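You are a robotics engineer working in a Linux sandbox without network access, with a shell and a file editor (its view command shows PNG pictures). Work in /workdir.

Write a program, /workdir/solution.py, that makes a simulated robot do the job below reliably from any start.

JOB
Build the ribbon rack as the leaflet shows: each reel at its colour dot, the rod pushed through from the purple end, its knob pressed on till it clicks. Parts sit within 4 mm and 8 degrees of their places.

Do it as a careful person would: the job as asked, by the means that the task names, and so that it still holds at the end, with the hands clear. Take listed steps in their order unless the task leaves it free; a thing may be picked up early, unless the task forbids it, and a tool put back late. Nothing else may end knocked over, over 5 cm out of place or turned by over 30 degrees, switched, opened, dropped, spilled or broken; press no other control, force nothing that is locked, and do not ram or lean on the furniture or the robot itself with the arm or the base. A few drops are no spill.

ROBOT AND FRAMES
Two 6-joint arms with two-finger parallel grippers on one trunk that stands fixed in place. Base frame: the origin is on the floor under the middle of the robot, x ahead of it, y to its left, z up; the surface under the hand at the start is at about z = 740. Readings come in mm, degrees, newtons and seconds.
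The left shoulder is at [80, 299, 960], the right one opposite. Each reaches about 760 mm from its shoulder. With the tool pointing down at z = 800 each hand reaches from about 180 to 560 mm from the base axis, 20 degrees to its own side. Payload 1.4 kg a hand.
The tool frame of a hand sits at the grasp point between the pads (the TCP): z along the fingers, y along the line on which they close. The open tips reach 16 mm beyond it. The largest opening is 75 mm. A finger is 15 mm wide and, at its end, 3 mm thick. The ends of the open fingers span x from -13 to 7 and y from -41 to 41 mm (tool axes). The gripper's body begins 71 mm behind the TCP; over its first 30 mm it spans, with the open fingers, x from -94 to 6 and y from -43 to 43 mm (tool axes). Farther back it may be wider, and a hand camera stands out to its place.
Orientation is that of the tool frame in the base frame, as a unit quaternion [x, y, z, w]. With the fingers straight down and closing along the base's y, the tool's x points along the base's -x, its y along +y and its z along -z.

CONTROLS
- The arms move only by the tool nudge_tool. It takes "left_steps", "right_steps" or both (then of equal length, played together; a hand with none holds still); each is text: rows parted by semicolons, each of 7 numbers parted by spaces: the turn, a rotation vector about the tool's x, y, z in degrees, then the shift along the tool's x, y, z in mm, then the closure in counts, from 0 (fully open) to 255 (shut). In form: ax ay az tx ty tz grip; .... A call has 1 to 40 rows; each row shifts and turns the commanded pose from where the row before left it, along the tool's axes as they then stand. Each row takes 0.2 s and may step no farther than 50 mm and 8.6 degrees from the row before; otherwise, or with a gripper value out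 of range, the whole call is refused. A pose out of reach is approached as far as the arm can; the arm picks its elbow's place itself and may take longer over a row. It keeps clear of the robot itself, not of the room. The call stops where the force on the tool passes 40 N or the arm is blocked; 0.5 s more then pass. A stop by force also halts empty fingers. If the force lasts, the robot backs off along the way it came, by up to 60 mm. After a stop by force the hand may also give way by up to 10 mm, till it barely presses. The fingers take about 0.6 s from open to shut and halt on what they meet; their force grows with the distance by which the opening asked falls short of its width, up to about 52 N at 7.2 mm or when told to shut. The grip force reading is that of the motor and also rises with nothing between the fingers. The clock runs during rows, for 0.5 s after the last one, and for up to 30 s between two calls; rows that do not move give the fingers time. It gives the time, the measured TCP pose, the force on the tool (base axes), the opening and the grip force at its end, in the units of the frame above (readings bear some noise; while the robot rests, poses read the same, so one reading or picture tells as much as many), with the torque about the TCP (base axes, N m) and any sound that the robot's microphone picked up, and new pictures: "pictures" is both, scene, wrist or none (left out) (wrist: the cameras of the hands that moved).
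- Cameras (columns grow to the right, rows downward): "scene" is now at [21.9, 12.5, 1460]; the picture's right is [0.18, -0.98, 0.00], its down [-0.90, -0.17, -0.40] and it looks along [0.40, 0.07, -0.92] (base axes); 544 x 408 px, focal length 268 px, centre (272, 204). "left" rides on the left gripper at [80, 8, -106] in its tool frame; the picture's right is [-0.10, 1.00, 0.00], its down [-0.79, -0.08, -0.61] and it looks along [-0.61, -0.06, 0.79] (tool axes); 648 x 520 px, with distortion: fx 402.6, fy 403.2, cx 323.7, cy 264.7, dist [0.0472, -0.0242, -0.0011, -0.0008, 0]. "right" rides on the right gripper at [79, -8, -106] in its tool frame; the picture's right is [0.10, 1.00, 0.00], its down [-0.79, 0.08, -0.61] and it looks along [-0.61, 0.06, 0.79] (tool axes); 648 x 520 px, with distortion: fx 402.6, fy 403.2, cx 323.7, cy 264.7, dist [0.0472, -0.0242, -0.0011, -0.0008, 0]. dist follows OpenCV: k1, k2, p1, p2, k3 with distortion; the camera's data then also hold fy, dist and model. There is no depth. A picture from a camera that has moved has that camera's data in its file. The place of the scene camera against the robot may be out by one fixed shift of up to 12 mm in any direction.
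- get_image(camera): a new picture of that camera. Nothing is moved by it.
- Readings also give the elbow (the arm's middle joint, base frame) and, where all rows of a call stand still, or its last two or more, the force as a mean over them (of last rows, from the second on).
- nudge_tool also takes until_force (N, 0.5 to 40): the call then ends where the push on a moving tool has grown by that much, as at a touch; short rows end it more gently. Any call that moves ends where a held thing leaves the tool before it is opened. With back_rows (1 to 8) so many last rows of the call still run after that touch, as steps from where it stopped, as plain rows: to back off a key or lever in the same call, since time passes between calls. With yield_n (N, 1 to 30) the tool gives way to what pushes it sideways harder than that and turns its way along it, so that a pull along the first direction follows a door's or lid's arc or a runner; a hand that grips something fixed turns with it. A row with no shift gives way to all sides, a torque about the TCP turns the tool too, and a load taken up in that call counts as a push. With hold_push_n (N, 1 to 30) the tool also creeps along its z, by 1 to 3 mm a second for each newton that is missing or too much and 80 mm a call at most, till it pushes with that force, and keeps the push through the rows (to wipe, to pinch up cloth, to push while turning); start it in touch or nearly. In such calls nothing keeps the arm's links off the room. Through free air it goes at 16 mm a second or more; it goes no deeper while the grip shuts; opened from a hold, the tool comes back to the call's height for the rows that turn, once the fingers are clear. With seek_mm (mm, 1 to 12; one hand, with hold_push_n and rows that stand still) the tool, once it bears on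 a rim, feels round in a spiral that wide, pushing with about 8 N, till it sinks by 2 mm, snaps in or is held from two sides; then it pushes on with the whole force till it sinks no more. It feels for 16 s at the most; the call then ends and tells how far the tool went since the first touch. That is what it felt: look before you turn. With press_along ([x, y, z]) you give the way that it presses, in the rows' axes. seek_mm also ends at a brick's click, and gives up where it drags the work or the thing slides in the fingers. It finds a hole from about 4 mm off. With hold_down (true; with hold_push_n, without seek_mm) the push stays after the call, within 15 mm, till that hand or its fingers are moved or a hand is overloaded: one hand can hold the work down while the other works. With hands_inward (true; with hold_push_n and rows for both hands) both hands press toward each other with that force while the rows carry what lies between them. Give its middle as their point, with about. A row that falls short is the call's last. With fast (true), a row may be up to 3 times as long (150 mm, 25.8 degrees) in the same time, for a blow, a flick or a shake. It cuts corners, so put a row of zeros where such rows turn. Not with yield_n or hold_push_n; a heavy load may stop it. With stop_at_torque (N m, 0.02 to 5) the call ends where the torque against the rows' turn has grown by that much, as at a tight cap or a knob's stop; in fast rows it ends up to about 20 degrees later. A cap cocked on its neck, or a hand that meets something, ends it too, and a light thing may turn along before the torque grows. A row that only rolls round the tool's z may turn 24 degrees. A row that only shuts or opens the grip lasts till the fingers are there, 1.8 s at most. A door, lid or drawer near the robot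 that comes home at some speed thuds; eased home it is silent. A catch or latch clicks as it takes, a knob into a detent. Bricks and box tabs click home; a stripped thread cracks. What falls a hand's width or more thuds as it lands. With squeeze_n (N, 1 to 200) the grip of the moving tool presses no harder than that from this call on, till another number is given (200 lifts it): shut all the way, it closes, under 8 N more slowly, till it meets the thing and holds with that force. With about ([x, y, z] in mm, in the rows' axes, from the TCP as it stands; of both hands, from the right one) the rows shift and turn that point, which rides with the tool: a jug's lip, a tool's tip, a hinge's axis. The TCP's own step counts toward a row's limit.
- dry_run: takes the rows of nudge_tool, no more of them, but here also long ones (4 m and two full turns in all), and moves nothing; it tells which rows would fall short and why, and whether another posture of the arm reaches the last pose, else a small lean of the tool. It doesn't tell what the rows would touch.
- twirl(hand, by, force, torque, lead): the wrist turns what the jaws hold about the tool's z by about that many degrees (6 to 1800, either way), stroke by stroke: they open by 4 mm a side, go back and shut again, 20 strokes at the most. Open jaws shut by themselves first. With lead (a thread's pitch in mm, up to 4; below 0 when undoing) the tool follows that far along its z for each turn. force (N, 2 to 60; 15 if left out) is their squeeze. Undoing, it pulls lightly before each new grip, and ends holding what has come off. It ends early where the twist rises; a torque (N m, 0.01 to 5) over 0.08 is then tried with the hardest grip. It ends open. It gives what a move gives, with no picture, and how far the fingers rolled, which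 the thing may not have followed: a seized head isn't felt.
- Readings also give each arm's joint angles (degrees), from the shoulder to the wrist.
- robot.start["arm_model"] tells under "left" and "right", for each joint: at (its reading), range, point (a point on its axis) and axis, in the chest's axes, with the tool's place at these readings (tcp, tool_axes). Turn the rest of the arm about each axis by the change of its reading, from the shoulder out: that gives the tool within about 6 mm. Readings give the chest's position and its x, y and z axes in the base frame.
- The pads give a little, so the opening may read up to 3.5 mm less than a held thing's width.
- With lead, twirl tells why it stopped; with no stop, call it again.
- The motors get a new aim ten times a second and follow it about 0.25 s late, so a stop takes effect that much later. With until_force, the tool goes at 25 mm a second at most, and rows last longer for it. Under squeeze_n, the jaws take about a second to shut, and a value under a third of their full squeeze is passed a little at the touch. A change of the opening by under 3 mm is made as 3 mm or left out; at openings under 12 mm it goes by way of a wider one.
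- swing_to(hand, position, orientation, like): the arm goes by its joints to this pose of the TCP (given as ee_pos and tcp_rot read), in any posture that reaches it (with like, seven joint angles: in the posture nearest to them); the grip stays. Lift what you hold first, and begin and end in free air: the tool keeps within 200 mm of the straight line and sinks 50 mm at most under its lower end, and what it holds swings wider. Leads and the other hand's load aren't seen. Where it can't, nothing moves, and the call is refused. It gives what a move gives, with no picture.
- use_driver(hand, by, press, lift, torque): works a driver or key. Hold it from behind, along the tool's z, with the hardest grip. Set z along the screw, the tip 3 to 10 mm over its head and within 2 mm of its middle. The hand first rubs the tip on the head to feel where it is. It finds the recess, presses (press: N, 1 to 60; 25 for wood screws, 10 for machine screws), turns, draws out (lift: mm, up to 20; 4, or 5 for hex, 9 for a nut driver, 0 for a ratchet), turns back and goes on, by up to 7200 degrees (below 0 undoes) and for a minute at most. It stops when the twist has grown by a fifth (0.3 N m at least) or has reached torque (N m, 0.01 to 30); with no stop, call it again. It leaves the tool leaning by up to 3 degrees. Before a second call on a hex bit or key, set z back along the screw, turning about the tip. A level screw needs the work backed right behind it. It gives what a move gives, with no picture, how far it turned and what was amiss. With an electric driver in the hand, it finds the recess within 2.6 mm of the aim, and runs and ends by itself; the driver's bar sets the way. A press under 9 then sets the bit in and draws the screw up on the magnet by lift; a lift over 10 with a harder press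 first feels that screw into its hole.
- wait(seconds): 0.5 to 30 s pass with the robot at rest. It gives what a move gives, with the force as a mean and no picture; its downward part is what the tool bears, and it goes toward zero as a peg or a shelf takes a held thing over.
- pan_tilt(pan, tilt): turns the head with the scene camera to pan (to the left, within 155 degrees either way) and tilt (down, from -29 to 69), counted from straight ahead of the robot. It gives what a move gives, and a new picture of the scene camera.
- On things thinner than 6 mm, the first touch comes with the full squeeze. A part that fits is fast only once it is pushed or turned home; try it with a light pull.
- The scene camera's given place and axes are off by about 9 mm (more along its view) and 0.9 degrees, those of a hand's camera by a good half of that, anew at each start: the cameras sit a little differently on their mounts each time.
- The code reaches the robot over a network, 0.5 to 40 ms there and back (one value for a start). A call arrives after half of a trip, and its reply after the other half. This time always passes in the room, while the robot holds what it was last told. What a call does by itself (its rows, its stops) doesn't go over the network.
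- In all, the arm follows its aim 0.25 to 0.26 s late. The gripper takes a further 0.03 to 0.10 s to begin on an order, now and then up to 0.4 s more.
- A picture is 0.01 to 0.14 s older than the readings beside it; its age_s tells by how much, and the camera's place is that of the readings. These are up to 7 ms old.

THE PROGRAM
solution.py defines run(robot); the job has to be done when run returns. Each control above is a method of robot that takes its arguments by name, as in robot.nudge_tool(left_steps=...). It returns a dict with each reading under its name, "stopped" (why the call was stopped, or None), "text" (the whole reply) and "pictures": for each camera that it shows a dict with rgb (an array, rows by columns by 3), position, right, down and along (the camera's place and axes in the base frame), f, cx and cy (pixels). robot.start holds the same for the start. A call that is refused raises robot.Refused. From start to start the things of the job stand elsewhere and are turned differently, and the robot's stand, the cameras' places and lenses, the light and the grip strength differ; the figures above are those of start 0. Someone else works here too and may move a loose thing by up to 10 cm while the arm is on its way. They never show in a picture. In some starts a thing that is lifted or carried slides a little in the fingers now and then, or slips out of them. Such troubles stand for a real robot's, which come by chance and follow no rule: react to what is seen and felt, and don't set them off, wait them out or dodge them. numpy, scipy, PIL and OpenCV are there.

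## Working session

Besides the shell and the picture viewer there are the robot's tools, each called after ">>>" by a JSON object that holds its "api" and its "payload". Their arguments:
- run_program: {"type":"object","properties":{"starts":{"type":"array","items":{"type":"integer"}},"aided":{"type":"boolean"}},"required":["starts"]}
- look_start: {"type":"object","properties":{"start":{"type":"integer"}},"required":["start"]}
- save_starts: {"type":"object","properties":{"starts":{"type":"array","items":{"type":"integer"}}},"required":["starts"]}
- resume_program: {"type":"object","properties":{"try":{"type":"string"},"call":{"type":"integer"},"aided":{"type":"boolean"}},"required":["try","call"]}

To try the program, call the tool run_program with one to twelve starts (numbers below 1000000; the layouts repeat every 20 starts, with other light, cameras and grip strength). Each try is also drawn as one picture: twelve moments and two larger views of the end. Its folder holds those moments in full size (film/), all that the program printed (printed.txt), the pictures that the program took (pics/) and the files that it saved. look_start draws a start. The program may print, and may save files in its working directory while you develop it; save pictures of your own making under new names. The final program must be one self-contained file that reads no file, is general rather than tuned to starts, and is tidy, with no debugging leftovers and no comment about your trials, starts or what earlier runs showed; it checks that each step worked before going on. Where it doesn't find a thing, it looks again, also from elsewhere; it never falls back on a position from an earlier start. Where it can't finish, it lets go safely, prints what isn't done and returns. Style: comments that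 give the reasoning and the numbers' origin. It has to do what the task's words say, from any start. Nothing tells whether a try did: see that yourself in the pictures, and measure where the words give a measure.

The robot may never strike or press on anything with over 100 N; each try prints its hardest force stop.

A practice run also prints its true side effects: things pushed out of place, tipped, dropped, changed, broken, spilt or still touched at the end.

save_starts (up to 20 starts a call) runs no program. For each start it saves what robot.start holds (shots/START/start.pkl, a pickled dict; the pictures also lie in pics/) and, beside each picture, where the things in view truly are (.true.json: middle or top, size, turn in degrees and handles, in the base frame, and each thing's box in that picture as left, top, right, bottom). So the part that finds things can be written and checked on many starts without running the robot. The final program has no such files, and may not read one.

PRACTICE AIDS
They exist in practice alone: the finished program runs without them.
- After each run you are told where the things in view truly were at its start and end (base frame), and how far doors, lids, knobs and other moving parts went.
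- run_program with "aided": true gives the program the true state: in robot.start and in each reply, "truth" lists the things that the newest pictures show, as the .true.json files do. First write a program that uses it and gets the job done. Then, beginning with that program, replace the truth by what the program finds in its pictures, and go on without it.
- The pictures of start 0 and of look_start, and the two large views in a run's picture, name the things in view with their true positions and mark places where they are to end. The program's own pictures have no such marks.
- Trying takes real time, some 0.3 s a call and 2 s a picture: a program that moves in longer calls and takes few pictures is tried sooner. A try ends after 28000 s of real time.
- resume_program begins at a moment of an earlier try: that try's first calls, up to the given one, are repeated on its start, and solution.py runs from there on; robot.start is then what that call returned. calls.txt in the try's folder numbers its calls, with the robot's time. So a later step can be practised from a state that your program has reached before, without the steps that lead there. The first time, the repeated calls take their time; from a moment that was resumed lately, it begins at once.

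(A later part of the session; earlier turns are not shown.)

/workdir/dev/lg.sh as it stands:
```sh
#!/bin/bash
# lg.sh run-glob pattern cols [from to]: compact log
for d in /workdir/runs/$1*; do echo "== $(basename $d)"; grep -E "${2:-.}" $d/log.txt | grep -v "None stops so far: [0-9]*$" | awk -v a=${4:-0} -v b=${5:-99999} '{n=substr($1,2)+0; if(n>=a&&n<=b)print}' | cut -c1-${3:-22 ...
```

>>> {"api": "run_program", "payload": {"starts": [312,313,316,317,319,322,326,329,334,338]}}

```text
start 312: the program ran to its end; ended at 1056 s after 876 calls; force stops 0; side effects: none; picture: runs/034_start312/film.png
truly, at the start (base frame, mm): rack divider middle [428.0, -120.0, 777.0], turned -90.0 degrees; end plate middle [428.0, -170.0, 777.0], turned -90.0 degrees; rack divider middle [428.0, -220.0, 777.0], turned -90.0 degrees; rack divider middle [528.0, -120.0, 777.0], turned -90.0 degrees; rack divider middle [528.0, -170.0, 777.0], turned -90.0 degrees; end plate middle [528.0, -220.0, 777.0], turned -90.0 degrees; ribbon reel middle [438.0, 315.0, 776.0], turned 179.0 degrees; ribbon reel middle [543.0, 315.0, 776.0], turned 178.0 degrees; ribbon reel middle [438.0, 365.0, 776.0], turned 179.0 degrees; ribbon reel middle [543.0, 365.0, 776.0], turned 178.0 degrees; ribbon reel middle [438.0, 265.0, 776.0], turned 178.0 degrees; rack rod middle [643.0, 57.0, 766.0], turned 0.0 degrees; end knob middle [643.0, 243.0, 759.0], turned -93.0 degrees; rack base middle [509.0, 85.0, 761.0], turned -90.0 degrees; ribbon project board middle [523.0, 70.0, 753.0], turned -90.0 degrees
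truly, at the end (base frame, mm): rack divider middle [513.0, 132.0, 780.0], turned -90.0 degrees; end plate middle [513.0, 166.0, 780.0], turned -90.0 degrees; rack divider middle [513.0, 101.0, 780.0], turned -90.0 degrees; rack divider middle [513.0, 39.0, 780.0], turned -90.0 degrees; rack divider middle [513.0, 70.0, 780.0], turned -90.0 degrees; end plate middle [513.0, 5.0, 780.0], turned -90.0 degrees; ribbon reel middle [512.0, 146.0, 794.0], turned 0.0 degrees; ribbon reel middle [512.0, 115.0, 794.0], turned 180.0 degrees; ribbon reel middle [512.0, 84.0, 794.0], turned 0.0 degrees; ribbon reel middle [512.0, 53.0, 794.0], turned 0.0 degrees; ribbon reel middle [512.0, 25.0, 794.0], turned 0.0 degrees; rack rod middle [513.0, 80.0, 793.0], turned 0.0 degrees; end knob middle [513.0, 184.0, 793.0], turned 0.0 degrees; rack base middle [508.0, 85.0, 761.0], turned -90.0 degrees
The rack is built.

start 313: the program ran to its end; ended at 1162 s after 934 calls; force stops 0; side effects: none; picture: runs/034_start313/film.png
truly, at the start (base frame, mm): rack divider middle [328.0, -120.0, 777.0], turned -90.0 degrees; end plate middle [328.0, -170.0, 777.0], turned -90.0 degrees; rack divider middle [328.0, -220.0, 777.0], turned -90.0 degrees; rack divider middle [428.0, -120.0, 777.0], turned -90.0 degrees; rack divider middle [428.0, -170.0, 777.0], turned -90.0 degrees; end plate middle [428.0, -220.0, 777.0], turned -90.0 degrees; ribbon reel middle [338.0, 315.0, 776.0], turned 179.0 degrees; ribbon reel middle [443.0, 315.0, 776.0], turned 178.0 degrees; ribbon reel middle [338.0, 365.0, 776.0], turned 179.0 degrees; ribbon reel middle [443.0, 365.0, 776.0], turned 178.0 degrees; ribbon reel middle [338.0, 265.0, 776.0], turned 178.0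 degrees; rack rod middle [543.0, 57.0, 766.0], turned 0.0 degrees; end knob middle [543.0, 243.0, 759.0], turned -93.0 degrees; rack base middle [409.0, 85.0, 761.0], turned -90.0 degrees; ribbon project board middle [423.0, 70.0, 753.0], turned -90.0 degrees
truly, at the end (base frame, mm): rack divider middle [412.0, 132.0, 780.0], turned -90.0 degrees; end plate middle [411.0, 166.0, 780.0], turned -89.0 degrees; rack divider middle [412.0, 101.0, 780.0], turned -90.0 degrees; rack divider middle [412.0, 39.0, 780.0], turned -90.0 degrees; rack divider middle [412.0, 70.0, 780.0], turned -90.0 degrees; end plate middle [413.0, 5.0, 780.0], turned -89.0 degrees; ribbon reel middle [412.0, 149.0, 794.0], turned -180.0 degrees; ribbon reel middle [412.0, 117.0, 794.0], turned -180.0 degrees; ribbon reel middle [412.0, 85.0, 794.0], turned -180.0 degrees; ribbon reel middle [413.0, 55.0, 794.0], turned -180.0 degrees; ribbon reel middle [413.0, 25.0, 794.0], turned -180.0 degrees; rack rod middle [413.0, 80.0, 793.0], turned 1.0 degrees; end knob middle [411.0, 184.0, 793.0], turned 1.0 degrees; rack base middle [408.0, 85.0, 761.0], turned -90.0 degrees; ribbon project board middle [423.0, 70.0, 753.0], turned -90.0 degrees
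The rack is built.

start 316: the program ran to its end; ended at 1170 s after 938 calls; force stops 0; side effects: none; picture: runs/034_start316/film.png
truly, at the start (base frame, mm): rack divider middle [378.0, -120.0, 777.0], turned -90.0 degrees; end plate middle [378.0, -170.0, 777.0], turned -90.0 degrees; rack divider middle [378.0, -220.0, 777.0], turned -90.0 degrees; rack divider middle [478.0, -120.0, 777.0], turned -90.0 degrees; rack divider middle [478.0, -170.0, 777.0], turned -90.0 degrees; end plate middle [478.0, -220.0, 777.0], turned -90.0 degrees; ribbon reel middle [388.0, 315.0, 776.0], turned 179.0 degrees; ribbon reel middle [493.0, 315.0, 776.0], turned 178.0 degrees; ribbon reel middle [388.0, 365.0, 776.0], turned 179.0 degrees; ribbon reel middle [493.0, 365.0, 776.0], turned 178.0 degrees; ribbon reel middle [388.0, 265.0, 776.0], turned 178.0 degrees; rack rod middle [593.0, 57.0, 766.0], turned 0.0 degrees; end knob middle [593.0, 243.0, 759.0], turned -93.0 degrees; rack base middle [459.0, 85.0, 761.0], turned -90.0 degrees; ribbon project board middle [473.0, 70.0, 753.0], turned -90.0 degrees
truly, at the end (base frame, mm): rack divider middle [462.0, 132.0, 780.0], turned -90.0 degrees; end plate middle [463.0, 166.0, 780.0], turned -90.0 degrees; rack divider middle [462.0, 101.0, 780.0], turned -90.0 degrees; rack divider middle [462.0, 70.0, 780.0], turned -90.0 degrees; rack divider middle [462.0, 39.0, 780.0], turned -90.0 degrees; end plate middle [463.0, 5.0, 780.0], turned -90.0 degrees; ribbon reel middle [463.0, 149.0, 794.0], turned 180.0 degrees; ribbon reel middle [463.0, 116.0, 794.0], turned 180.0 degrees; ribbon reel middle [463.0, 84.0, 794.0], turned 180.0 degrees; ribbon reel middle [463.0, 56.0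, 794.0], turned 0.0 degrees; ribbon reel middle [463.0, 25.0, 794.0], turned 0.0 degrees; rack rod middle [463.0, 80.0, 793.0], turned 0.0 degrees; end knob middle [463.0, 184.0, 793.0], turned 0.0 degrees; rack base middle [459.0, 86.0, 761.0], turned -90.0 degrees; ribbon project board middle [473.0, 70.0, 753.0], turned -90.0 degrees
The rack is built.

start 317: the program ran to its end; ended at 1312 s after 1063 calls; force stops 0; side effects: none; picture: runs/034_start317/film.png
truly, at the start (base frame, mm): rack divider middle [278.0, -120.0, 777.0], turned -90.0 degrees; end plate middle [278.0, -170.0, 777.0], turned -90.0 degrees; rack divider middle [278.0, -220.0, 777.0], turned -90.0 degrees; rack divider middle [378.0, -120.0, 777.0], turned -90.0 degrees; rack divider middle [378.0, -170.0, 777.0], turned -90.0 degrees; end plate middle [378.0, -220.0, 777.0], turned -90.0 degrees; ribbon reel middle [288.0, 315.0, 776.0], turned 179.0 degrees; ribbon reel middle [393.0, 315.0, 776.0], turned 178.0 degrees; ribbon reel middle [288.0, 365.0, 776.0], turned 179.0 degrees; ribbon reel middle [393.0, 365.0, 776.0], turned 178.0 degrees; ribbon reel middle [288.0, 265.0, 776.0], turned 178.0 degrees; rack rod middle [493.0, 57.0, 766.0], turned 0.0 degrees; end knob middle [493.0, 243.0, 759.0], turned -93.0 degrees; rack base middle [359.0, 85.0, 761.0], turned -90.0 degrees; ribbon project board middle [373.0, 70.0, 753.0], turned -90.0 degrees; leaflet middle [702.0, 44.0, 873.0], turned -99.0 degrees
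truly, at the end (base frame, mm): rack divider middle [362.0, 131.0, 780.0], turned -90.0 degrees; end plate middle [363.0, 166.0, 780.0], turned -90.0 degrees; rack divider middle [362.0, 100.0, 780.0], turned -91.0 degrees; rack divider middle [361.0, 69.0, 780.0], turned -91.0 degrees; end plate middle [362.0, 4.0, 780.0], turned -90.0 degrees; ribbon reel middle [362.0, 148.0, 794.0], turned 180.0 degrees; ribbon reel middle [362.0, 114.0, 794.0], turned 180.0 degrees; ribbon reel middle [362.0, 83.0, 794.0], turned 180.0 degrees; ribbon reel middle [362.0, 53.0, 794.0], turned 180.0 degrees; ribbon reel middle [361.0, 25.0, 794.0], turned 0.0 degrees; rack rod middle [362.0, 79.0, 794.0], turned 0.0 degrees; end knob middle [363.0, 183.0, 794.0], turned 179.0 degrees; rack base middle [358.0, 85.0, 761.0], turned -90.0 degrees; ribbon project board middle [373.0, 70.0, 753.0], turned -90.0 degrees
The rack is built.

start 319: the program ran to its end; ended at 923 s after 773 calls; force stops 0; side effects: none; picture: runs/034_start319/film.png
truly, at the start (base frame, mm): rack divider middle [228.0, -170.0, 777.0], turned -90.0 degrees; end plate middle [228.0, -220.0, 777.0], turned -90.0 degrees; rack divider middle [228.0, -270.0, 777.0], turned -90.0 degrees; rack divider middle [328.0, -170.0, 777.0], turned -90.0 degrees; rack divider middle [328.0, -220.0, 777.0], turned -90.0 degrees; end plate middle [328.0, -270.0, 777.0], turned -90.0 degrees; ribbon reel middle [238.0, 265.0, 776.0], turned 179.0 degrees; ribbon reel middle [343.0, 265.0, 776.0], turned 178.0 degrees; ribbon reel middle [238.0, 315.0, 776.0], turned 179.0 degrees; ribbon reel middle [343.0, 315.0, 776.0], turned 178.0 degrees; ribbon reel middle [238.0, 215.0, 776.0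], turned 178.0 degrees; rack rod middle [443.0, 7.0, 766.0], turned 0.0 degrees; end knob middle [443.0, 193.0, 759.0], turned -93.0 degrees; rack base middle [309.0, 35.0, 761.0], turned -90.0 degrees; ribbon project board middle [323.0, 20.0, 753.0], turned -90.0 degrees; leaflet middle [622.0, -56.0, 873.0], turned -91.0 degrees
truly, at the end (base frame, mm): rack divider middle [313.0, 83.0, 780.0], turned -90.0 degrees; end plate middle [313.0, 117.0, 780.0], turned -90.0 degrees; rack divider middle [313.0, 52.0, 780.0], turned -90.0 degrees; rack divider middle [313.0, 21.0, 780.0], turned -90.0 degrees; rack divider middle [313.0, -10.0, 780.0], turned -90.0 degrees; end plate middle [312.0, -44.0, 780.0], turned -90.0 degrees; ribbon reel middle [313.0, 99.0, 794.0], turned -180.0 degrees; ribbon reel middle [313.0, 66.0, 794.0], turned -180.0 degrees; ribbon reel middle [313.0, 35.0, 794.0], turned 0.0 degrees; ribbon reel middle [313.0, 5.0, 794.0], turned -180.0 degrees; ribbon reel middle [313.0, -24.0, 794.0], turned -180.0 degrees; rack rod middle [313.0, 32.0, 793.0], turned 0.0 degrees; end knob middle [313.0, 136.0, 793.0], turned 0.0 degrees; rack base middle [309.0, 36.0, 761.0], turned -90.0 degrees; ribbon project board middle [323.0, 20.0, 753.0], turned -90.0 degrees
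The rack is built.

start 322: the program ran to its end; ended at 1266 s after 1029 calls; force stops 0; side effects: none; picture: runs/034_start322/film.png
truly, at the start (base frame, mm): rack divider middle [428.0, -120.0, 777.0], turned -90.0 degrees; end plate middle [428.0, -170.0, 777.0], turned -90.0 degrees; rack divider middle [428.0, -220.0, 777.0], turned -90.0 degrees; rack divider middle [528.0, -120.0, 777.0], turned -90.0 degrees; rack divider middle [528.0, -170.0, 777.0], turned -90.0 degrees; end plate middle [528.0, -220.0, 777.0], turned -90.0 degrees; ribbon reel middle [438.0, 315.0, 776.0], turned 179.0 degrees; ribbon reel middle [543.0, 315.0, 776.0], turned 178.0 degrees; ribbon reel middle [438.0, 365.0, 776.0], turned 179.0 degrees; ribbon reel middle [543.0, 365.0, 776.0], turned 178.0 degrees; ribbon reel middle [438.0, 265.0, 776.0], turned 178.0 degrees; rack rod middle [643.0, 57.0, 766.0], turned 0.0 degrees; end knob middle [643.0, 243.0, 759.0], turned -93.0 degrees
truly, at the end (base frame, mm): rack divider middle [512.0, 105.0, 780.0], turned -89.0 degrees; end plate middle [511.0, 171.0, 780.0], turned -89.0 degrees; rack divider middle [512.0, 136.0, 780.0], turned -89.0 degrees; rack divider middle [513.0, 74.0, 780.0], turned -89.0 degrees; rack divider middle [513.0, 44.0, 780.0], turned -89.0 degrees; end plate middle [514.0, 10.0, 780.0], turned -89.0 degrees; ribbon reel middle [512.0, 152.0, 794.0], turned 1.0 degrees; ribbon reel middle [512.0, 119.0, 794.0], turned -179.0 degrees; ribbon reel middle [512.0, 88.0, 794.0], turned 1.0 degrees; ribbon reel middle [513.0, 58.0, 794.0], turned 1.0 degrees; ribbon reel middle [513.0, 30.0, 794.0], turned 1.0 degrees; rack rod middle [513.0, 85.0, 793.0], turned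 1.0 degrees; end knob middle [511.0, 190.0, 793.0], turned 1.0 degrees; rack base middle [508.0, 90.0, 761.0], turned -89.0 degrees
The rack is built.

start 326: the program ran to its end; ended at 953 s after 803 calls; force stops 0; side effects: none; picture: runs/034_start326/film.png
truly, at the start (base frame, mm): rack divider middle [228.0, -120.0, 777.0], turned -90.0 degrees; end plate middle [228.0, -170.0, 777.0], turned -90.0 degrees; rack divider middle [228.0, -220.0, 777.0], turned -90.0 degrees; rack divider middle [328.0, -120.0, 777.0], turned -90.0 degrees; rack divider middle [328.0, -170.0, 777.0], turned -90.0 degrees; end plate middle [328.0, -220.0, 777.0], turned -90.0 degrees; ribbon reel middle [238.0, 315.0, 776.0], turned 179.0 degrees; ribbon reel middle [343.0, 315.0, 776.0], turned 178.0 degrees; ribbon reel middle [238.0, 365.0, 776.0], turned 179.0 degrees; ribbon reel middle [343.0, 365.0, 776.0], turned 178.0 degrees; ribbon reel middle [238.0, 265.0, 776.0], turned 178.0 degrees; rack rod middle [443.0, 57.0, 766.0], turned 0.0 degrees; end knob middle [443.0, 243.0, 759.0], turned -93.0 degrees; ribbon project board middle [323.0, 70.0, 753.0], turned -90.0 degrees; rack base middle [309.0, 85.0, 761.0], turned -90.0 degrees; leaflet middle [653.0, 84.0, 873.0], turned -79.0 degrees
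truly, at the end (base frame, mm): rack divider middle [313.0, 132.0, 780.0], turned -90.0 degrees; end plate middle [312.0, 166.0, 780.0], turned -90.0 degrees; rack divider middle [313.0, 101.0, 780.0], turned -90.0 degrees; rack divider middle [313.0, 39.0, 780.0], turned -90.0 degrees; rack divider middle [313.0, 70.0, 780.0], turned -90.0 degrees; end plate middle [313.0, 5.0, 780.0], turned -90.0 degrees; ribbon reel middle [312.0, 149.0, 794.0], turned -180.0 degrees; ribbon reel middle [312.0, 115.0, 794.0], turned -180.0 degrees; ribbon reel middle [312.0, 84.0, 794.0], turned -180.0 degrees; ribbon reel middle [312.0, 54.0, 794.0], turned -180.0 degrees; ribbon reel middle [312.0, 25.0, 794.0], turned -180.0 degrees; rack rod middle [312.0, 80.0, 793.0], turned 0.0 degrees; end knob middle [312.0, 184.0, 793.0], turned 2.0 degrees; rack base middle [308.0, 85.0, 761.0], turned -90.0 degrees; ribbon project board middle [323.0, 70.0, 753.0], turned -90.0 degrees
The rack is built.

start 329: the program ran to its end; ended at 967 s after 817 calls; force stops 0; side effects: none; picture: runs/034_start329/film.png
truly, at the start (base frame, mm): rack divider middle [228.0, -120.0, 777.0], turned -90.0 degrees; end plate middle [228.0, -170.0, 777.0], turned -90.0 degrees; rack divider middle [228.0, -220.0, 777.0], turned -90.0 degrees; rack divider middle [328.0, -120.0, 777.0], turned -90.0 degrees; rack divider middle [328.0, -170.0, 777.0], turned -90.0 degrees; end plate middle [328.0, -220.0, 777.0], turned -90.0 degrees; ribbon reel middle [238.0, 315.0, 776.0], turned 179.0 degrees; ribbon reel middle [343.0, 315.0, 776.0], turned 178.0 degrees; ribbon reel middle [238.0, 365.0, 776.0], turned 179.0 degrees; ribbon reel middle [343.0, 365.0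, 776.0], turned 178.0 degrees; ribbon reel middle [238.0, 265.0, 776.0], turned 178.0 degrees; rack rod middle [443.0, 57.0, 766.0], turned 0.0 degrees; end knob middle [443.0, 243.0, 759.0], turned -93.0 degrees; rack base middle [309.0, 85.0, 761.0], turned -90.0 degrees; ribbon project board middle [323.0, 70.0, 753.0], turned -90.0 degrees; leaflet middle [660.0, 109.0, 873.0], turned -86.0 degrees
truly, at the end (base frame, mm): rack divider middle [313.0, 101.0, 780.0], turned -90.0 degrees; end plate middle [313.0, 166.0, 780.0], turned -90.0 degrees; rack divider middle [313.0, 132.0, 780.0], turned -90.0 degrees; rack divider middle [313.0, 39.0, 780.0], turned -90.0 degrees; rack divider middle [313.0, 69.0, 780.0], turned -90.0 degrees; end plate middle [313.0, 5.0, 780.0], turned -90.0 degrees; ribbon reel middle [313.0, 147.0, 794.0], turned 180.0 degrees; ribbon reel middle [313.0, 115.0, 794.0], turned 180.0 degrees; ribbon reel middle [313.0, 83.0, 794.0], turned 180.0 degrees; ribbon reel middle [313.0, 54.0, 794.0], turned 180.0 degrees; ribbon reel middle [312.0, 25.0, 794.0], turned 180.0 degrees; rack rod middle [313.0, 80.0, 793.0], turned 0.0 degrees; end knob middle [313.0, 184.0, 793.0], turned 180.0 degrees; rack base middle [309.0, 85.0, 761.0], turned -90.0 degrees; ribbon project board middle [323.0, 70.0, 753.0], turned -90.0 degrees
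The rack is built.

start 334: the program ran to its end; ended at 961 s after 797 calls; force stops 0; side effects: none; picture: runs/034_start334/film.png
truly, at the start (base frame, mm): rack divider middle [328.0, -120.0, 777.0], turned -90.0 degrees; end plate middle [328.0, -170.0, 777.0], turned -90.0 degrees; rack divider middle [328.0, -220.0, 777.0], turned -90.0 degrees; rack divider middle [428.0, -120.0, 777.0], turned -90.0 degrees; end plate middle [428.0, -220.0, 777.0], turned -90.0 degrees; ribbon reel middle [338.0, 315.0, 776.0], turned 179.0 degrees; ribbon reel middle [443.0, 315.0, 776.0], turned 178.0 degrees; ribbon reel middle [338.0, 365.0, 776.0], turned 179.0 degrees; ribbon reel middle [443.0, 365.0, 776.0], turned 178.0 degrees; ribbon reel middle [338.0, 265.0, 776.0], turned 178.0 degrees; rack rod middle [543.0, 57.0, 766.0], turned 0.0 degrees; end knob middle [543.0, 243.0, 759.0], turned -93.0 degrees; ribbon project board middle [423.0, 70.0, 753.0], turned -90.0 degrees; rack base middle [409.0, 85.0, 761.0], turned -90.0 degrees
truly, at the end (base frame, mm): rack divider middle [412.0, 101.0, 780.0], turned -90.0 degrees; end plate middle [413.0, 167.0, 780.0], turned -90.0 degrees; rack divider middle [413.0, 132.0, 780.0], turned -90.0 degrees; rack divider middle [412.0, 39.0, 780.0], turned -90.0 degrees; rack divider middle [412.0, 71.0, 780.0], turned -90.0 degrees; end plate middle [412.0, 5.0, 780.0], turned -90.0 degrees; ribbon reel middle [412.0, 149.0, 794.0], turned 180.0 degrees; ribbon reel middle [412.0, 115.0, 794.0], turned 180.0 degrees; ribbon reel middle [412.0, 85.0, 794.0], turned 180.0 degrees; ribbon reel middle [412.0, 54.0, 794.0], turned 180.0 degrees; ribbon reel middle [412.0, 25.0, 794.0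], turned 180.0 degrees; rack rod middle [412.0, 81.0, 793.0], turned 0.0 degrees; end knob middle [413.0, 185.0, 793.0], turned 180.0 degrees; rack base middle [408.0, 86.0, 761.0], turned -90.0 degrees; ribbon project board middle [423.0, 70.0, 753.0], turned -90.0 degrees
The rack is built.

start 338: the program ran to its end; ended at 912 s after 778 calls; force stops 0; side effects: none; picture: runs/034_start338/film.png
truly, at the start (base frame, mm): rack divider middle [328.0, -170.0, 777.0], turned -90.0 degrees; end plate middle [328.0, -220.0, 777.0], turned -90.0 degrees; rack divider middle [328.0, -270.0, 777.0], turned -90.0 degrees; rack divider middle [428.0, -220.0, 777.0], turned -90.0 degrees; end plate middle [428.0, -270.0, 777.0], turned -90.0 degrees; ribbon reel middle [338.0, 265.0, 776.0], turned 179.0 degrees; ribbon reel middle [443.0, 265.0, 776.0], turned 178.0 degrees; ribbon reel middle [338.0, 315.0, 776.0], turned 179.0 degrees; ribbon reel middle [443.0, 315.0, 776.0], turned 178.0 degrees; ribbon reel middle [338.0, 215.0, 776.0], turned 178.0 degrees; rack rod middle [543.0, 7.0, 766.0], turned 0.0 degrees; end knob middle [543.0, 193.0, 759.0], turned -93.0 degrees; rack base middle [409.0, 35.0, 761.0], turned -90.0 degrees; ribbon project board middle [423.0, 20.0, 753.0], turned -90.0 degrees
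truly, at the end (base frame, mm): rack divider middle [412.0, 51.0, 780.0], turned -91.0 degrees; end plate middle [413.0, 116.0, 780.0], turned -91.0 degrees; rack divider middle [413.0, 81.0, 780.0], turned -90.0 degrees; rack divider middle [411.0, -11.0, 780.0], turned -91.0 degrees; rack divider middle [412.0, 20.0, 780.0], turned -91.0 degrees; end plate middle [412.0, -45.0, 780.0], turned -90.0 degrees; ribbon reel middle [413.0, 98.0, 794.0], turned 179.0 degrees; ribbon reel middle [412.0, 65.0, 794.0], turned -1.0 degrees; ribbon reel middle [412.0, 36.0, 794.0], turned 179.0 degrees; ribbon reel middle [412.0, 5.0, 794.0], turned 179.0 degrees; ribbon reel middle [411.0, -26.0, 794.0], turned 179.0 degrees; rack rod middle [412.0, 30.0, 794.0], turned -1.0 degrees; end knob middle [413.0, 134.0, 793.0], turned 179.0 degrees; rack base middle [408.0, 35.0, 761.0], turned -91.0 degrees
The rack is built.
```

```bash
cd /workdir; dev/lg.sh "034*" "TROUBLE|Traceback|>>|pass|turn " 170 | head -120; dev/lg.sh "034_start317" "left |PLATE|REEL|ROD|KNOB" 150
```

```text
== 034_start312
[857] >> nudge_tool None heard: snap
== 034_start313
[197] >> nudge_tool stopped in row 4 (right hand): the held thing left the tool; the commanded pose is now the measured one stopped in row 4 (right hand): the held thin
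[197] TROUBLE stopped in row 4 (right hand): the held thing left the tool; the commanded pose is now the measured one
[234] pass right 12 8 [340. 0. 898. -27.41 -47.48 -55.59] [0.01 -0. -1.]
[915] >> nudge_tool None heard: snap
== 034_start316
[323] >> nudge_tool stopped in row 4 (right hand): the held thing left the tool; the commanded pose is now the measured one stopped in row 4 (right hand): the held thin
[323] TROUBLE stopped in row 4 (right hand): the held thing left the tool; the commanded pose is now the measured one
[360] pass right 46 8 [340. 0. 898. 20.06 -55.16 -140.46] [0.01 -0.04 -1.]
[919] >> nudge_tool None heard: snap
== 034_start317
[244] >> nudge_tool stopped in row 5 (right hand): the held thing left the tool; the commanded pose is now the measured one stopped in row 5 (right hand): the held thin
[244] TROUBLE stopped in row 5 (right hand): the held thing left the tool; the commanded pose is now the measured one
[594] TROUBLE the blue reel does not go in
[687] TROUBLE the blue reel does not go in
[850] >> nudge_tool stopped in row 5 (left hand): the held thing left the tool; the commanded pose is now the measured one stopped in row 5 (left hand): the held thing 
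[850] TROUBLE stopped in row 5 (left hand): the held thing left the tool; the commanded pose is now the measured one
[1047] >> nudge_tool None heard: snap
== 034_start319
[274] >> dry_run None right hand would fall short: row 8, 9, 10, 11, 12, 13, 14, 15, 16, 17, 18 (row 8: the arm would meet the robot's body; short by 2.0 mm and 5.0 deg
[275] >> dry_run None right hand would fall short: row 10, 11, 12, 13, 14, 15, 16, 17, 18 (row 10: the arm would meet the robot's body; short by 1.0 mm and 5.0 degrees;
[276] >> dry_run None right hand would fall short: row 11, 12, 13, 14, 15, 16 (row 11: the arm would meet the robot's body; short by 5.0 mm and 3.0 degrees; no clear po
[501] >> dry_run None left hand would fall short: row 12, 13, 14, 15, 16 (row 12: the arm would meet the robot's body; short by 2.0 mm and 4.0 degrees; no clear posture
[502] >> dry_run None left hand would fall short: row 13, 14, 15, 16 (row 13: the arm would meet the robot's body; short by 11.0 mm and 5.0 degrees; no clear posture re
[503] >> dry_run None left hand would fall short: row 13, 14, 15, 16 (row 13: the arm would meet the robot's body; short by 3.0 mm and 1.0 degrees; no clear posture rea
[579] >> dry_run None left hand would fall short: row 9, 10, 11, 12, 13, 14, 15, 16, 17, 18 (row 9: the arm would meet the robot's body; short by 6.0 mm and 4.0 degrees
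[580] >> dry_run None left hand would fall short: row 11, 12, 13, 14, 15, 16, 17, 18 (row 11: the arm would meet the robot's body; short by 6.0 mm and 3.0 degrees; no c
[581] >> dry_run None left hand would fall short: row 12, 13, 14, 15, 16 (row 12: the arm would meet the robot's body; short by 12.0 mm and 5.0 degrees; no clear postur
[757] >> nudge_tool None heard: snap
== 034_start322
[744] TROUBLE the base is not where it was
[1010] >> nudge_tool None heard: snap
== 034_start326
[319] >> dry_run None right hand would fall short: row 11, 12, 13, 14, 15, 16 (row 11: the arm would meet the robot's body; short by 2.0 mm and 5.0 degrees; another pos
[466] >> dry_run None left hand would fall short: row 9, 10, 11, 12, 13, 14, 15, 16, 17, 18 (row 9: the arm would meet the robot's body; short by 2.0 mm and 5.0 degrees
[467] >> dry_run None left hand would fall short: row 10, 11, 12, 13, 14, 15, 16 (row 10: the arm would meet the robot's body; short by 4.0 mm and 3.0 degrees; no clear
[468] >> dry_run None left hand would fall short: row 12, 13, 14, 15, 16 (row 12: the arm would meet the robot's body; short by 6.0 mm and 4.0 degrees; no clear posture
[543] >> dry_run None left hand would fall short: row 16 (row 16: the arm would meet the robot's body; short by 2.0 mm and 3.0 degrees; no clear posture reaches the las
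[544] >> dry_run None left hand would fall short: row 16 (row 16: the arm would meet the robot's body; short by 5.0 mm and 2.0 degrees; no clear posture reaches the las
[545] >> dry_run None left hand would fall short: row 16 (row 16: the arm would meet the robot's body; short by 9.0 mm and 2.0 degrees; no clear posture reaches the las
[614] >> dry_run None left hand would fall short: row 12, 13, 14, 15, 16 (row 12: the arm would meet the robot's body; short by 6.0 mm and 5.0 degrees; no clear posture
[615] >> dry_run None left hand would fall short: row 13, 14, 15, 16 (row 13: the arm would meet the robot's body; short by 14.0 mm and 4.0 degrees; no clear posture re
[616] >> dry_run None left hand would fall short: row 13, 14, 15, 16 (row 13: the arm would meet the robot's body; short by 9.0 mm and 2.0 degrees; no clear posture rea
[784] >> nudge_tool None heard: snap
== 034_start329
[226] >> dry_run None right hand would fall short: row 7, 8, 9, 10, 11, 12, 13, 14, 15, 16, 17, 18 (row 7: the arm would meet the robot's body; short by 3.0 mm and 5.0 
[227] >> dry_run None right hand would fall short: row 9, 10, 11, 12, 13, 14, 15, 16, 17, 18 (row 9: the arm would meet the robot's body; short by 1.0 mm and 4.0 degree
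[228] >> dry_run None right hand would fall short: row 11, 12, 13, 14, 15, 16 (row 11: the arm would meet the robot's body; short by 6.0 mm and 3.0 degrees; another pos
[465] >> dry_run None left hand would fall short: row 10, 11, 12, 13, 14, 15, 16, 17, 18 (row 10: the arm would meet the robot's body; short by 5.0 mm and 5.0 degrees; 
[466] >> dry_run None left hand would fall short: row 11, 12, 13, 14, 15, 16 (row 11: the arm would meet the robot's body; short by 7.0 mm and 5.0 degrees; no clear pos
[467] >> dry_run None left hand would fall short: row 12, 13, 14, 15, 16 (row 12: the arm would meet the robot's body; short by 5.0 mm and 3.0 degrees; no clear posture
[627] >> dry_run None left hand would fall short: row 12, 13, 14, 15, 16 (row 12: the arm would meet the robot's body; short by 7.0 mm and 5.0 degrees; no clear posture
[628] >> dry_run None left hand would fall short: row 13, 14, 15, 16 (row 13: the arm would meet the robot's body; short by 15.0 mm and 5.0 degrees; no clear posture re
[629] >> dry_run None left hand would fall short: row 14, 15, 16 (row 14: the arm would meet the robot's body; short by 19.0 mm and 5.0 degrees; no clear posture reache
[798] >> nudge_tool None heard: snap
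== 034_start334
[778] >> nudge_tool None heard: snap
== 034_start338
[759] >> nudge_tool None heard: snap
== 034_start317
[49] PLATE 0
[102] left end plate [-0.06 0.26 0.93 0.25 0.1 0.37] 90 0.78
[102] PLATE 0
[145] left end plate [0.67 -0.04 0.52 -0.25 0.06 -0.14] 96 0.83
[145] PLATE 5
[225] left end plate [0.08 0.03 1.03 0.43 0.1 0.57] 99 0.85
[225] PLATE 1
[244] >> nudge_tool stopped in row 5 (right hand): the held thing left the tool; the commanded pose is now the measured one stopped in row 5 (right 
[244] TROUBLE stopped in row 5 (right hand): the held thing left the tool; the commanded pose is now the measured one
[259] PLATE 1
[309] left divider [0.18 -0.03 0.49 -0.41 0.01 0.18] 60 0.77
[309] PLATE 2
[360] left divider [0.08 -0.32 0.09 -0.27 0. 0.01] 51 0.65
[360] PLATE 2
[398] left divider [0.12 -0.14 0.09 0.15 0.01 -0.05] 64 0.8
[398] PLATE 3
[443] left divider [0.43 -0.02 0.3 -0.42 0.01 0.19] 54 0.69
[443] PLATE 4
[487] left divider [0.13 -0.39 0.11 -0.18 0. 0.17] 57 0.73
[487] REEL purple
[526] left purple reel [0.76 -0.77 -0.45 0.67 -0. -1.52] 54 0.69
[526] REEL blue
[601] REEL blue
[724] REEL blue
[763] left blue reel [0.14 0.47 -0.95 0.74 0. 0.88] 52 0.55
[763] REEL green
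[799] left green reel [0.67 0.85 -0.31 -0.02 -0. 1.06] 47 0.55
[799] REEL yellow
[835] left yellow reel [1.14 0.49 -0.92 -0.23 0. 1.06] 58 0.67
[835] REEL red
[850] >> nudge_tool stopped in row 5 (left hand): the held thing left the tool; the commanded pose is now the measured one stopped in row 5 (left ha
[850] TROUBLE stopped in row 5 (left hand): the held thing left the tool; the commanded pose is now the measured one
[861] REEL red
[898] left red reel [0.62 0.54 -0.19 -0.07 -0. 1.4] 54 0.69
[898] ROD
[901] left red reel [0.62 -0.2 -0.43 -0.08 -0. 0.01] 69 0.73
[901] left yellow reel [0.23 -0.23 -0.07 0.39 0. 0.09] 62 0.67
[901] left green reel [0.26 -0.42 0.21 -0.01 0. 0.02] 64 0.73
[901] left blue reel [0.2 -0.06 0.39 0.11 0. -0.06] 66 0.75
[901] left purple reel [0.04 -0.33 0.62 0.02 0. -0.1] 66 0.73
[1009] KNOB
[1060] left knob [-0.41 -0.14 0.57 -0.02 0. -0.07] 15 0.35
```

View /workdir/runs/034_start317/film.png

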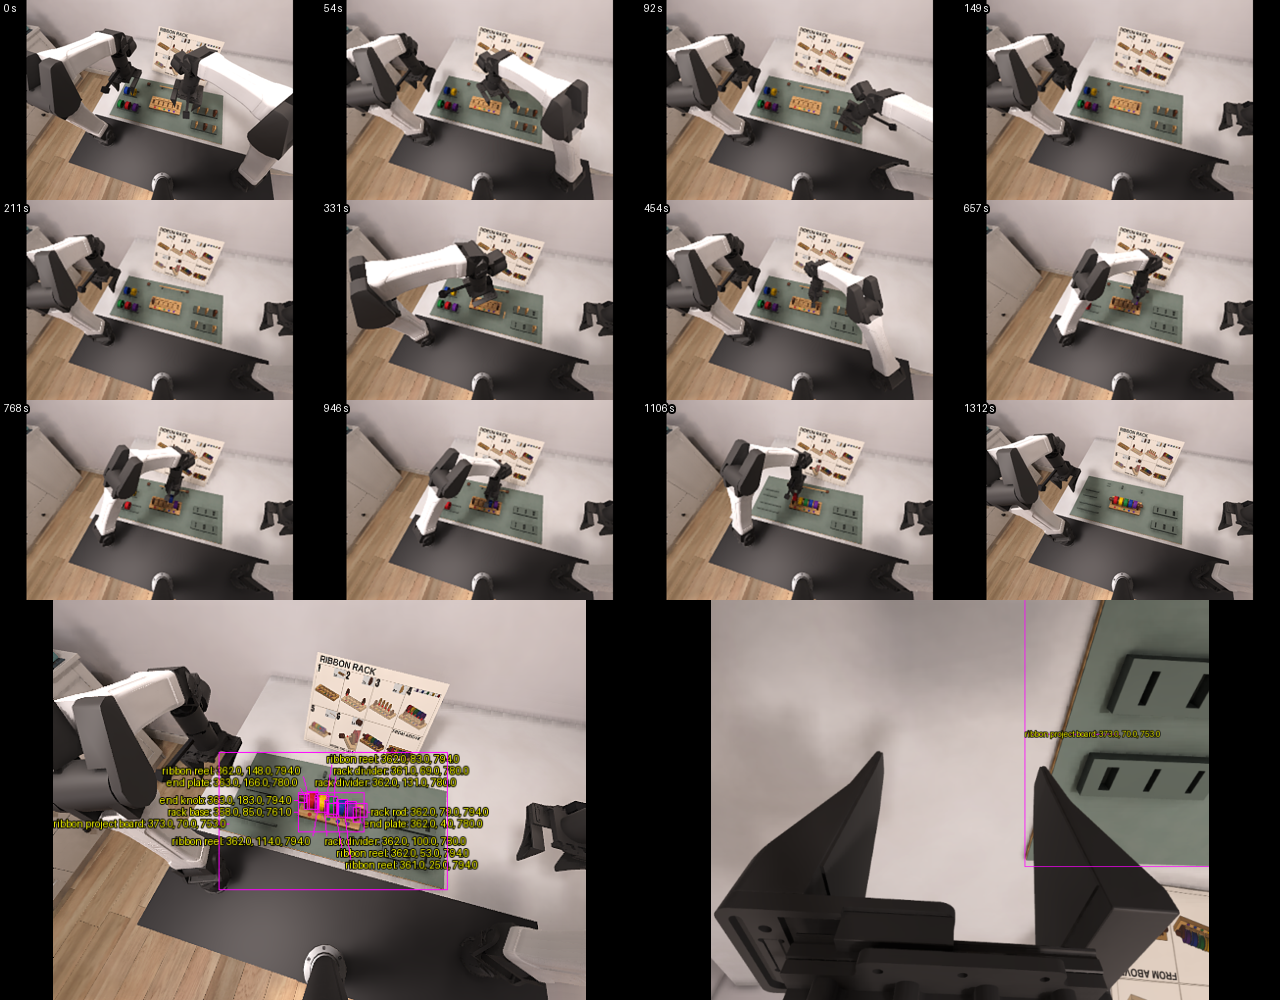

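```bash
cd /workdir; python dev/v.py 034_start317 2 1 901 1060 763 594 2>&1 | tail -2; dev/lg.sh 034_start317 "." 170 540 763 | grep -v "   base" | head -120
```

```text
== 034_start317
[544] grip blue reel [1.25 -0.01 5.58 0. -0. 0.] 39 0.78 SLID 33
[549] base [0.02 0.42 1.17 0.08 -0.13 -0.07] 162 0.99
[551] base [-0.39 -0.52 -0.57 -0.09 0.07 0.01] 162 1.0
[553] aimed (0, 0) [-0.16 0.53 0.] 4.3 [-0.36 -0.39 0.24] [0. 0.2 0.2]
[554] tap [-2.53 2.42 -9.28] [0.3 -0.4 -0.2]
[556] base [1.13 0.43 -0.82 0.14 -0.11 0.] 149 1.0
[556] home [-2.5 0.79 8.07 0.06 0.47 0.05] [1.1 -0.4 10.3]
[558] base [-0.26 -0.07 -0.74 0.03 0.08 0.08] 149 1.0
[558] home [-2.45 0.67 8.04 -0.14 0.27 0.01] [0.8 -0.6 12.7]
[560] base [-0.69 0.35 2.49 -0. -0.02 -0.05] 160 0.99
[563] aimed (0, -1) [-0.04 -1.12 0.] 6.0 [-0.43 -0.1 0.09] [-0.6 -0.3 -0.5]
[564] tap [2.03 -2.6 4.14] [0.1 0.2 6.]
[566] base [0.08 -0.23 -0.37 -0.03 -0.02 -0.07] 160 1.0
[567] aimed (0, 1) [0.09 0.68 0.] 5.2 [0.25 0.09 0.18] [0.7 0.2 1.]
[568] tap [1.81 -0.53 4.64] [-0.6 0.2 5.9]
[570] base [0.11 -0.12 0.18 -0.02 -0.03 0.01] 162 1.0
[571] aimed (0, 0) [0.15 -0.01 0.] 4.0 [0.12 0.48 -0.49] [0.9 0.1 -0.2]
[572] tap [-3.24 2.59 -6.64] [-0.4 0.2 -0.6]
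[574] base [-0.27 -0.96 -1.57 -0.09 0.14 0.05] 150 1.0
[574] home [0.66 0.94 9.91 -0.09 -0.47 -0.05] [2.7 -0.1 9.9]
[576] base [0.06 0.21 -1.02 0.07 0.01 -0.01] 149 1.0
[576] home [0.71 0.82 9.83 -0.18 -0.56 -0.04] [0.5 0.4 12.4]
[578] base [-0.53 0.29 2.76 -0.04 -0.05 -0.12] 163 1.0
[579] aimed (0, -2) [0.45 -2.17 0.] 4.8 [-0.95 -0.22 0.01] [-0.5 1.1 -0.8]
[580] tap [-2.08 -0.1 -4.93] [0.2 1.3 0.]
[582] base [0.39 -0.49 -1.99 -0.03 0.06 0.12] 149 1.0
[582] home [0.69 0.25 9.89 -0.33 -0.54 0.05] [0.8 0.4 11.]
[584] base [-0.07 0.14 -0.97 0.04 0.05 -0.02] 149 1.0
[584] home [0.7 0.2 9.85 -0.39 -0.6 0.05] [-1.3 1.6 11.8]
[586] base [-0.68 0.09 2.88 -0.06 -0.03 -0.09] 163 1.0
[587] aimed (0, 2) [0.44 1.88 0.] 3.5 [-0.27 -0.5 -0.68] [0.3 0.3 -1.]
[588] tap [-1.46 3.28 -3.74] [0.4 0.6 0.6]
[590] base [1.34 0.01 -1.78 0.08 -0.06 0.14] 150 1.0
[590] home [0.71 0.56 9.89 -0.13 -0.3 -0.14] [1.7 -0.1 9.8]
[592] base [-0.17 0.07 -0.69 0.04 -0.02 0.04] 149 1.0
[592] home [0.75 0.42 9.84 -0.19 -0.26 -0.11] [0.7 1.3 11.7]
[594] TROUBLE the blue reel does not go in
[601] base [1.26 0.77 1.17 -0.17 -0.29 -0.11] 159 0.99
[601] REEL blue
[604] grip blue reel [-0.99 -0.06 -2.4 0.01 -0. 0.02] 30 0.57 SLID 24
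[609] base [-1.07 0.1 0.15 0.13 0.13 0.02] 162 1.0
[611] base [-0.85 -0.59 0.28 -0.06 0.15 0.08] 162 1.0
[614] aimed (0, 0) [-0.36 0.35 0.] 4.6 [-0.19 -0.01 0.1] [0.1 0.2 -0.3]
[615] tap [-2.25 1.88 -7.73] [-0.9 -0.1 -0.2]
[617] base [0.59 -0.46 -0.75 -0.02 0.07 -0.04] 150 1.0
[617] home [-0.24 0.71 7.46 -0.2 -0.33 0.08] [0.9 -0.4 10.1]
[619] base [-0.05 0.12 -0.8 0.04 0.04 0.03] 149 1.0
[619] home [-0.26 0.63 7.42 -0.29 -0.43 0.07] [0.4 1.5 13.1]
[621] base [-0.55 0.28 2.35 -0.03 -0.05 -0.13] 162 1.0
[633] aimed (0, -1) [-0.21 -1.65 0.] 2.9 [-1.34 -0.51 0.08] [1.6 -0.5 -0.3]
[634] tap [-2.27 -0.08 -6.14] [-0.2 -0.3 0.3]
[636] base [0.51 -0.44 -1.6 0.02 -0.02 0.14] 149 1.0
[636] home [-0.2 0.6 7.57 -0.24 -0.17 0.04] [0.8 -0.1 7.]
[638] base [0.06 0.14 -0.5 0.02 0.02 -0.03] 149 1.0
[638] home [-0.23 0.55 7.47 -0.27 -0.21 0.02] [-0.7 -0.8 10.1]
[640] base [-0.51 0.23 2.25 -0. -0.04 -0.06] 162 1.0
[642] aimed (0, 1) [-0.08 0.87 0.] 3.6 [-0.62 -0.66 -0.03] [0.4 -0.7 0.4]
[643] tap [-2.14 3.06 -6.95] [-0.7 0.4 0.7]
[645] base [0.48 -0.66 -1.53 -0.07 0.03 0.11] 148 0.99
[645] home [-0.26 1.49 7.54 0.01 -0.21 0.14] [1.6 0.3 7.3]
[647] base [0.03 0.09 -0.73 0.1 -0.04 -0.16] 150 1.0
[647] home [-0.24 1.41 7.49 -0.18 -0.16 -0.02] [0.6 0. 10.3]
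[649] base [-0.65 0.66 2.22 0. -0.02 0.02] 160 1.0
[653] aimed (0, 0) [0.05 0.17 0.] 3.9 [-0.72 -0.15 0.54] [-1. -0.8 -0.2]
[654] tap [-0.46 0.75 -5.66] [0. 0.1 0.1]
[656] base [0.69 -0.14 -1.54 -0.05 0.03 0.08] 148 0.99
[656] home [-0.28 0.91 7.63 0. 0.23 0.19] [1.4 -0.5 7.8]
[658] base [0.54 -0.21 -0.83 0.04 0. 0.04] 150 1.0
[658] home [-0.21 0.83 7.49 -0.15 0.08 -0.05] [1.2 -0.4 12.6]
[660] base [-0.82 0.58 2.37 0. -0.05 -0.12] 160 0.99
[672] aimed (0, -2) [-0.06 -1.58 0.] 5.4 [-0.99 0.11 0.88] [-0.1 -0.7 -0.7]
[673] tap [-2.78 0.36 -8.21] [-1.2 -0.6 -0.5]
[675] base [0.03 -1.06 -1.67 -0.02 0.08 0.08] 149 1.0
[675] home [-0.16 0.53 7.58 -0.26 -0.03 0.3] [1.6 -0.3 8.5]
[677] base [-0.04 0.32 -0.61 0.01 0.03 -0.05] 149 1.0
[677] home [-0.21 0.47 7.47 -0.27 -0.06 0.14] [1.1 -0.2 12.3]
[679] base [-0.39 0.16 2.27 -0.02 -0.08 -0.04] 161 0.99
[680] aimed (0, 2) [-0.23 1.69 0.] 3.0 [0.11 -0.18 0.75] [1. -0.4 -1.3]
[681] tap [-1.29 2.59 -5.98] [0.1 -0.9 0.2]
[683] base [1.02 0.23 -1.57 0.1 -0.02 0.02] 150 1.0
[683] home [-0.23 0.94 7.5 -0.13 -0.02 -0.05] [0.8 -0.1 8.3]
[685] base [-0.2 -0.36 -0.67 -0.05 0.05 0.05] 150 1.0
[685] home [-0.22 0.87 7.48 -0.19 -0.05 -0.05] [1.3 0.2 11.3]
[687] TROUBLE the blue reel does not go in
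[694] base [1.25 0.5 1.19 -0.22 -0.29 -0.05] 153 1.0
[697] saw ['red reel', 'red reel'] [-67.26 220.02 11.98 0.14 0.33 -138.16]
[697] saw ['knob'] [132.29 159.48 -5.27 0.27 -0.01 -1.16]
[697] saw ['yellow reel', 'yellow reel'] [44.76 245.42 -4.88 88.81 -18.92 -19.]
[700] saw ['knob'] [131.08 158.99 -5.28 0.27 -0.01 1.84]
[703] saw ['red reel'] [-81.92 233.46 12.04 -0.01 -0.43 178.84]
[703] saw ['rod', 'rod'] [130.8 -17.72 0.88 0.27 -0.01 -0.39]
[703] saw ['green reel'] [-71.91 285.06 12.29 0.03 0.42 -175.16]
[706] saw ['knob'] [132.13 162.28 -5.26 0.27 -0. -4.16]
[706] saw ['yellow reel'] [32.41 233.07 12.06 -0.01 -0.43 178.84]
[706] spots [array([59., 155.]), array([-97., -123.]), array([121., 227.]), array([121., 297.]), array([95., 107.]), array([-1., 157.])]
[713] down 14 [-0.61 0.02 12.97 0.08 0.05 0.06] [1. 0.3 0.2]
[714] down 11 [0.41 -0.17 10.28 0.02 -0.1 -0.04] [-0.6 -0.2 0.2]
[715] down 8 [-0.21 -0.1 6.96 0.05 0.16 -0.] [0.5 -0.6 -0.5]
[716] down 5 [-0.25 -0.1 5.53 0.06 0.21 0.] [0.2 0.3 3.2]
[724] REEL blue
[730] guess blue reel 0.9 [92, 66] [406.32 246.67 772.87 0. 0.54 -178.63]
[730] guess blue reel 0.19 [27, 7] [408.35 236.68 758.32 53.87 -90.38 -91.81]
[730] guess blue reel 0.89 [90, 65] [406.3 245.62 773.56 -0. -0.03 -178.61]
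[730] found blue reel [59.71 154.48 11.69 0.02 1.01 -179.73]
[734] refine blue reel [0.66 -0.96 -2.97 -0.03 -0. -0.06] 73 0.8
[737] took blue reel 21.4 [1.12 -0.51 0.73 -0.03 -0.12 0.03]
[742] grip blue reel [0.34 -0.09 0.72 0. 0. 0.02] 44 0.8 44
[747] base [-1.25 0.68 0.24 0.19 0.12 0.08] 163 0.99
[749] base [-0.32 -0.66 -0.28 -0.06 0.11 0.09] 162 0.99
[755] aimed (0, 0) [-0.33 0.17 0.] 5.8 [-0.27 -0.43 0.29] [-0.4 0.4 0.]
[756] tap [-2.37 1.87 -6.03] [-0.3 -0.2 0.5]
[758] base [0.97 0.48 -0.31 0.1 -0.06 -0.02] 148 0.99
[758] home [-2.25 1.04 2.82 0. 0.13 -0.06] [1.3 -1.6 7.]
[763] base [-0.5 0.14 1.35 -0.01 -0.04 -0.02] 161 1.0
[763] left blue reel [0.14 0.47 -0.95 0.74 0. 0.88] 52 0.55
[763] REEL green
```

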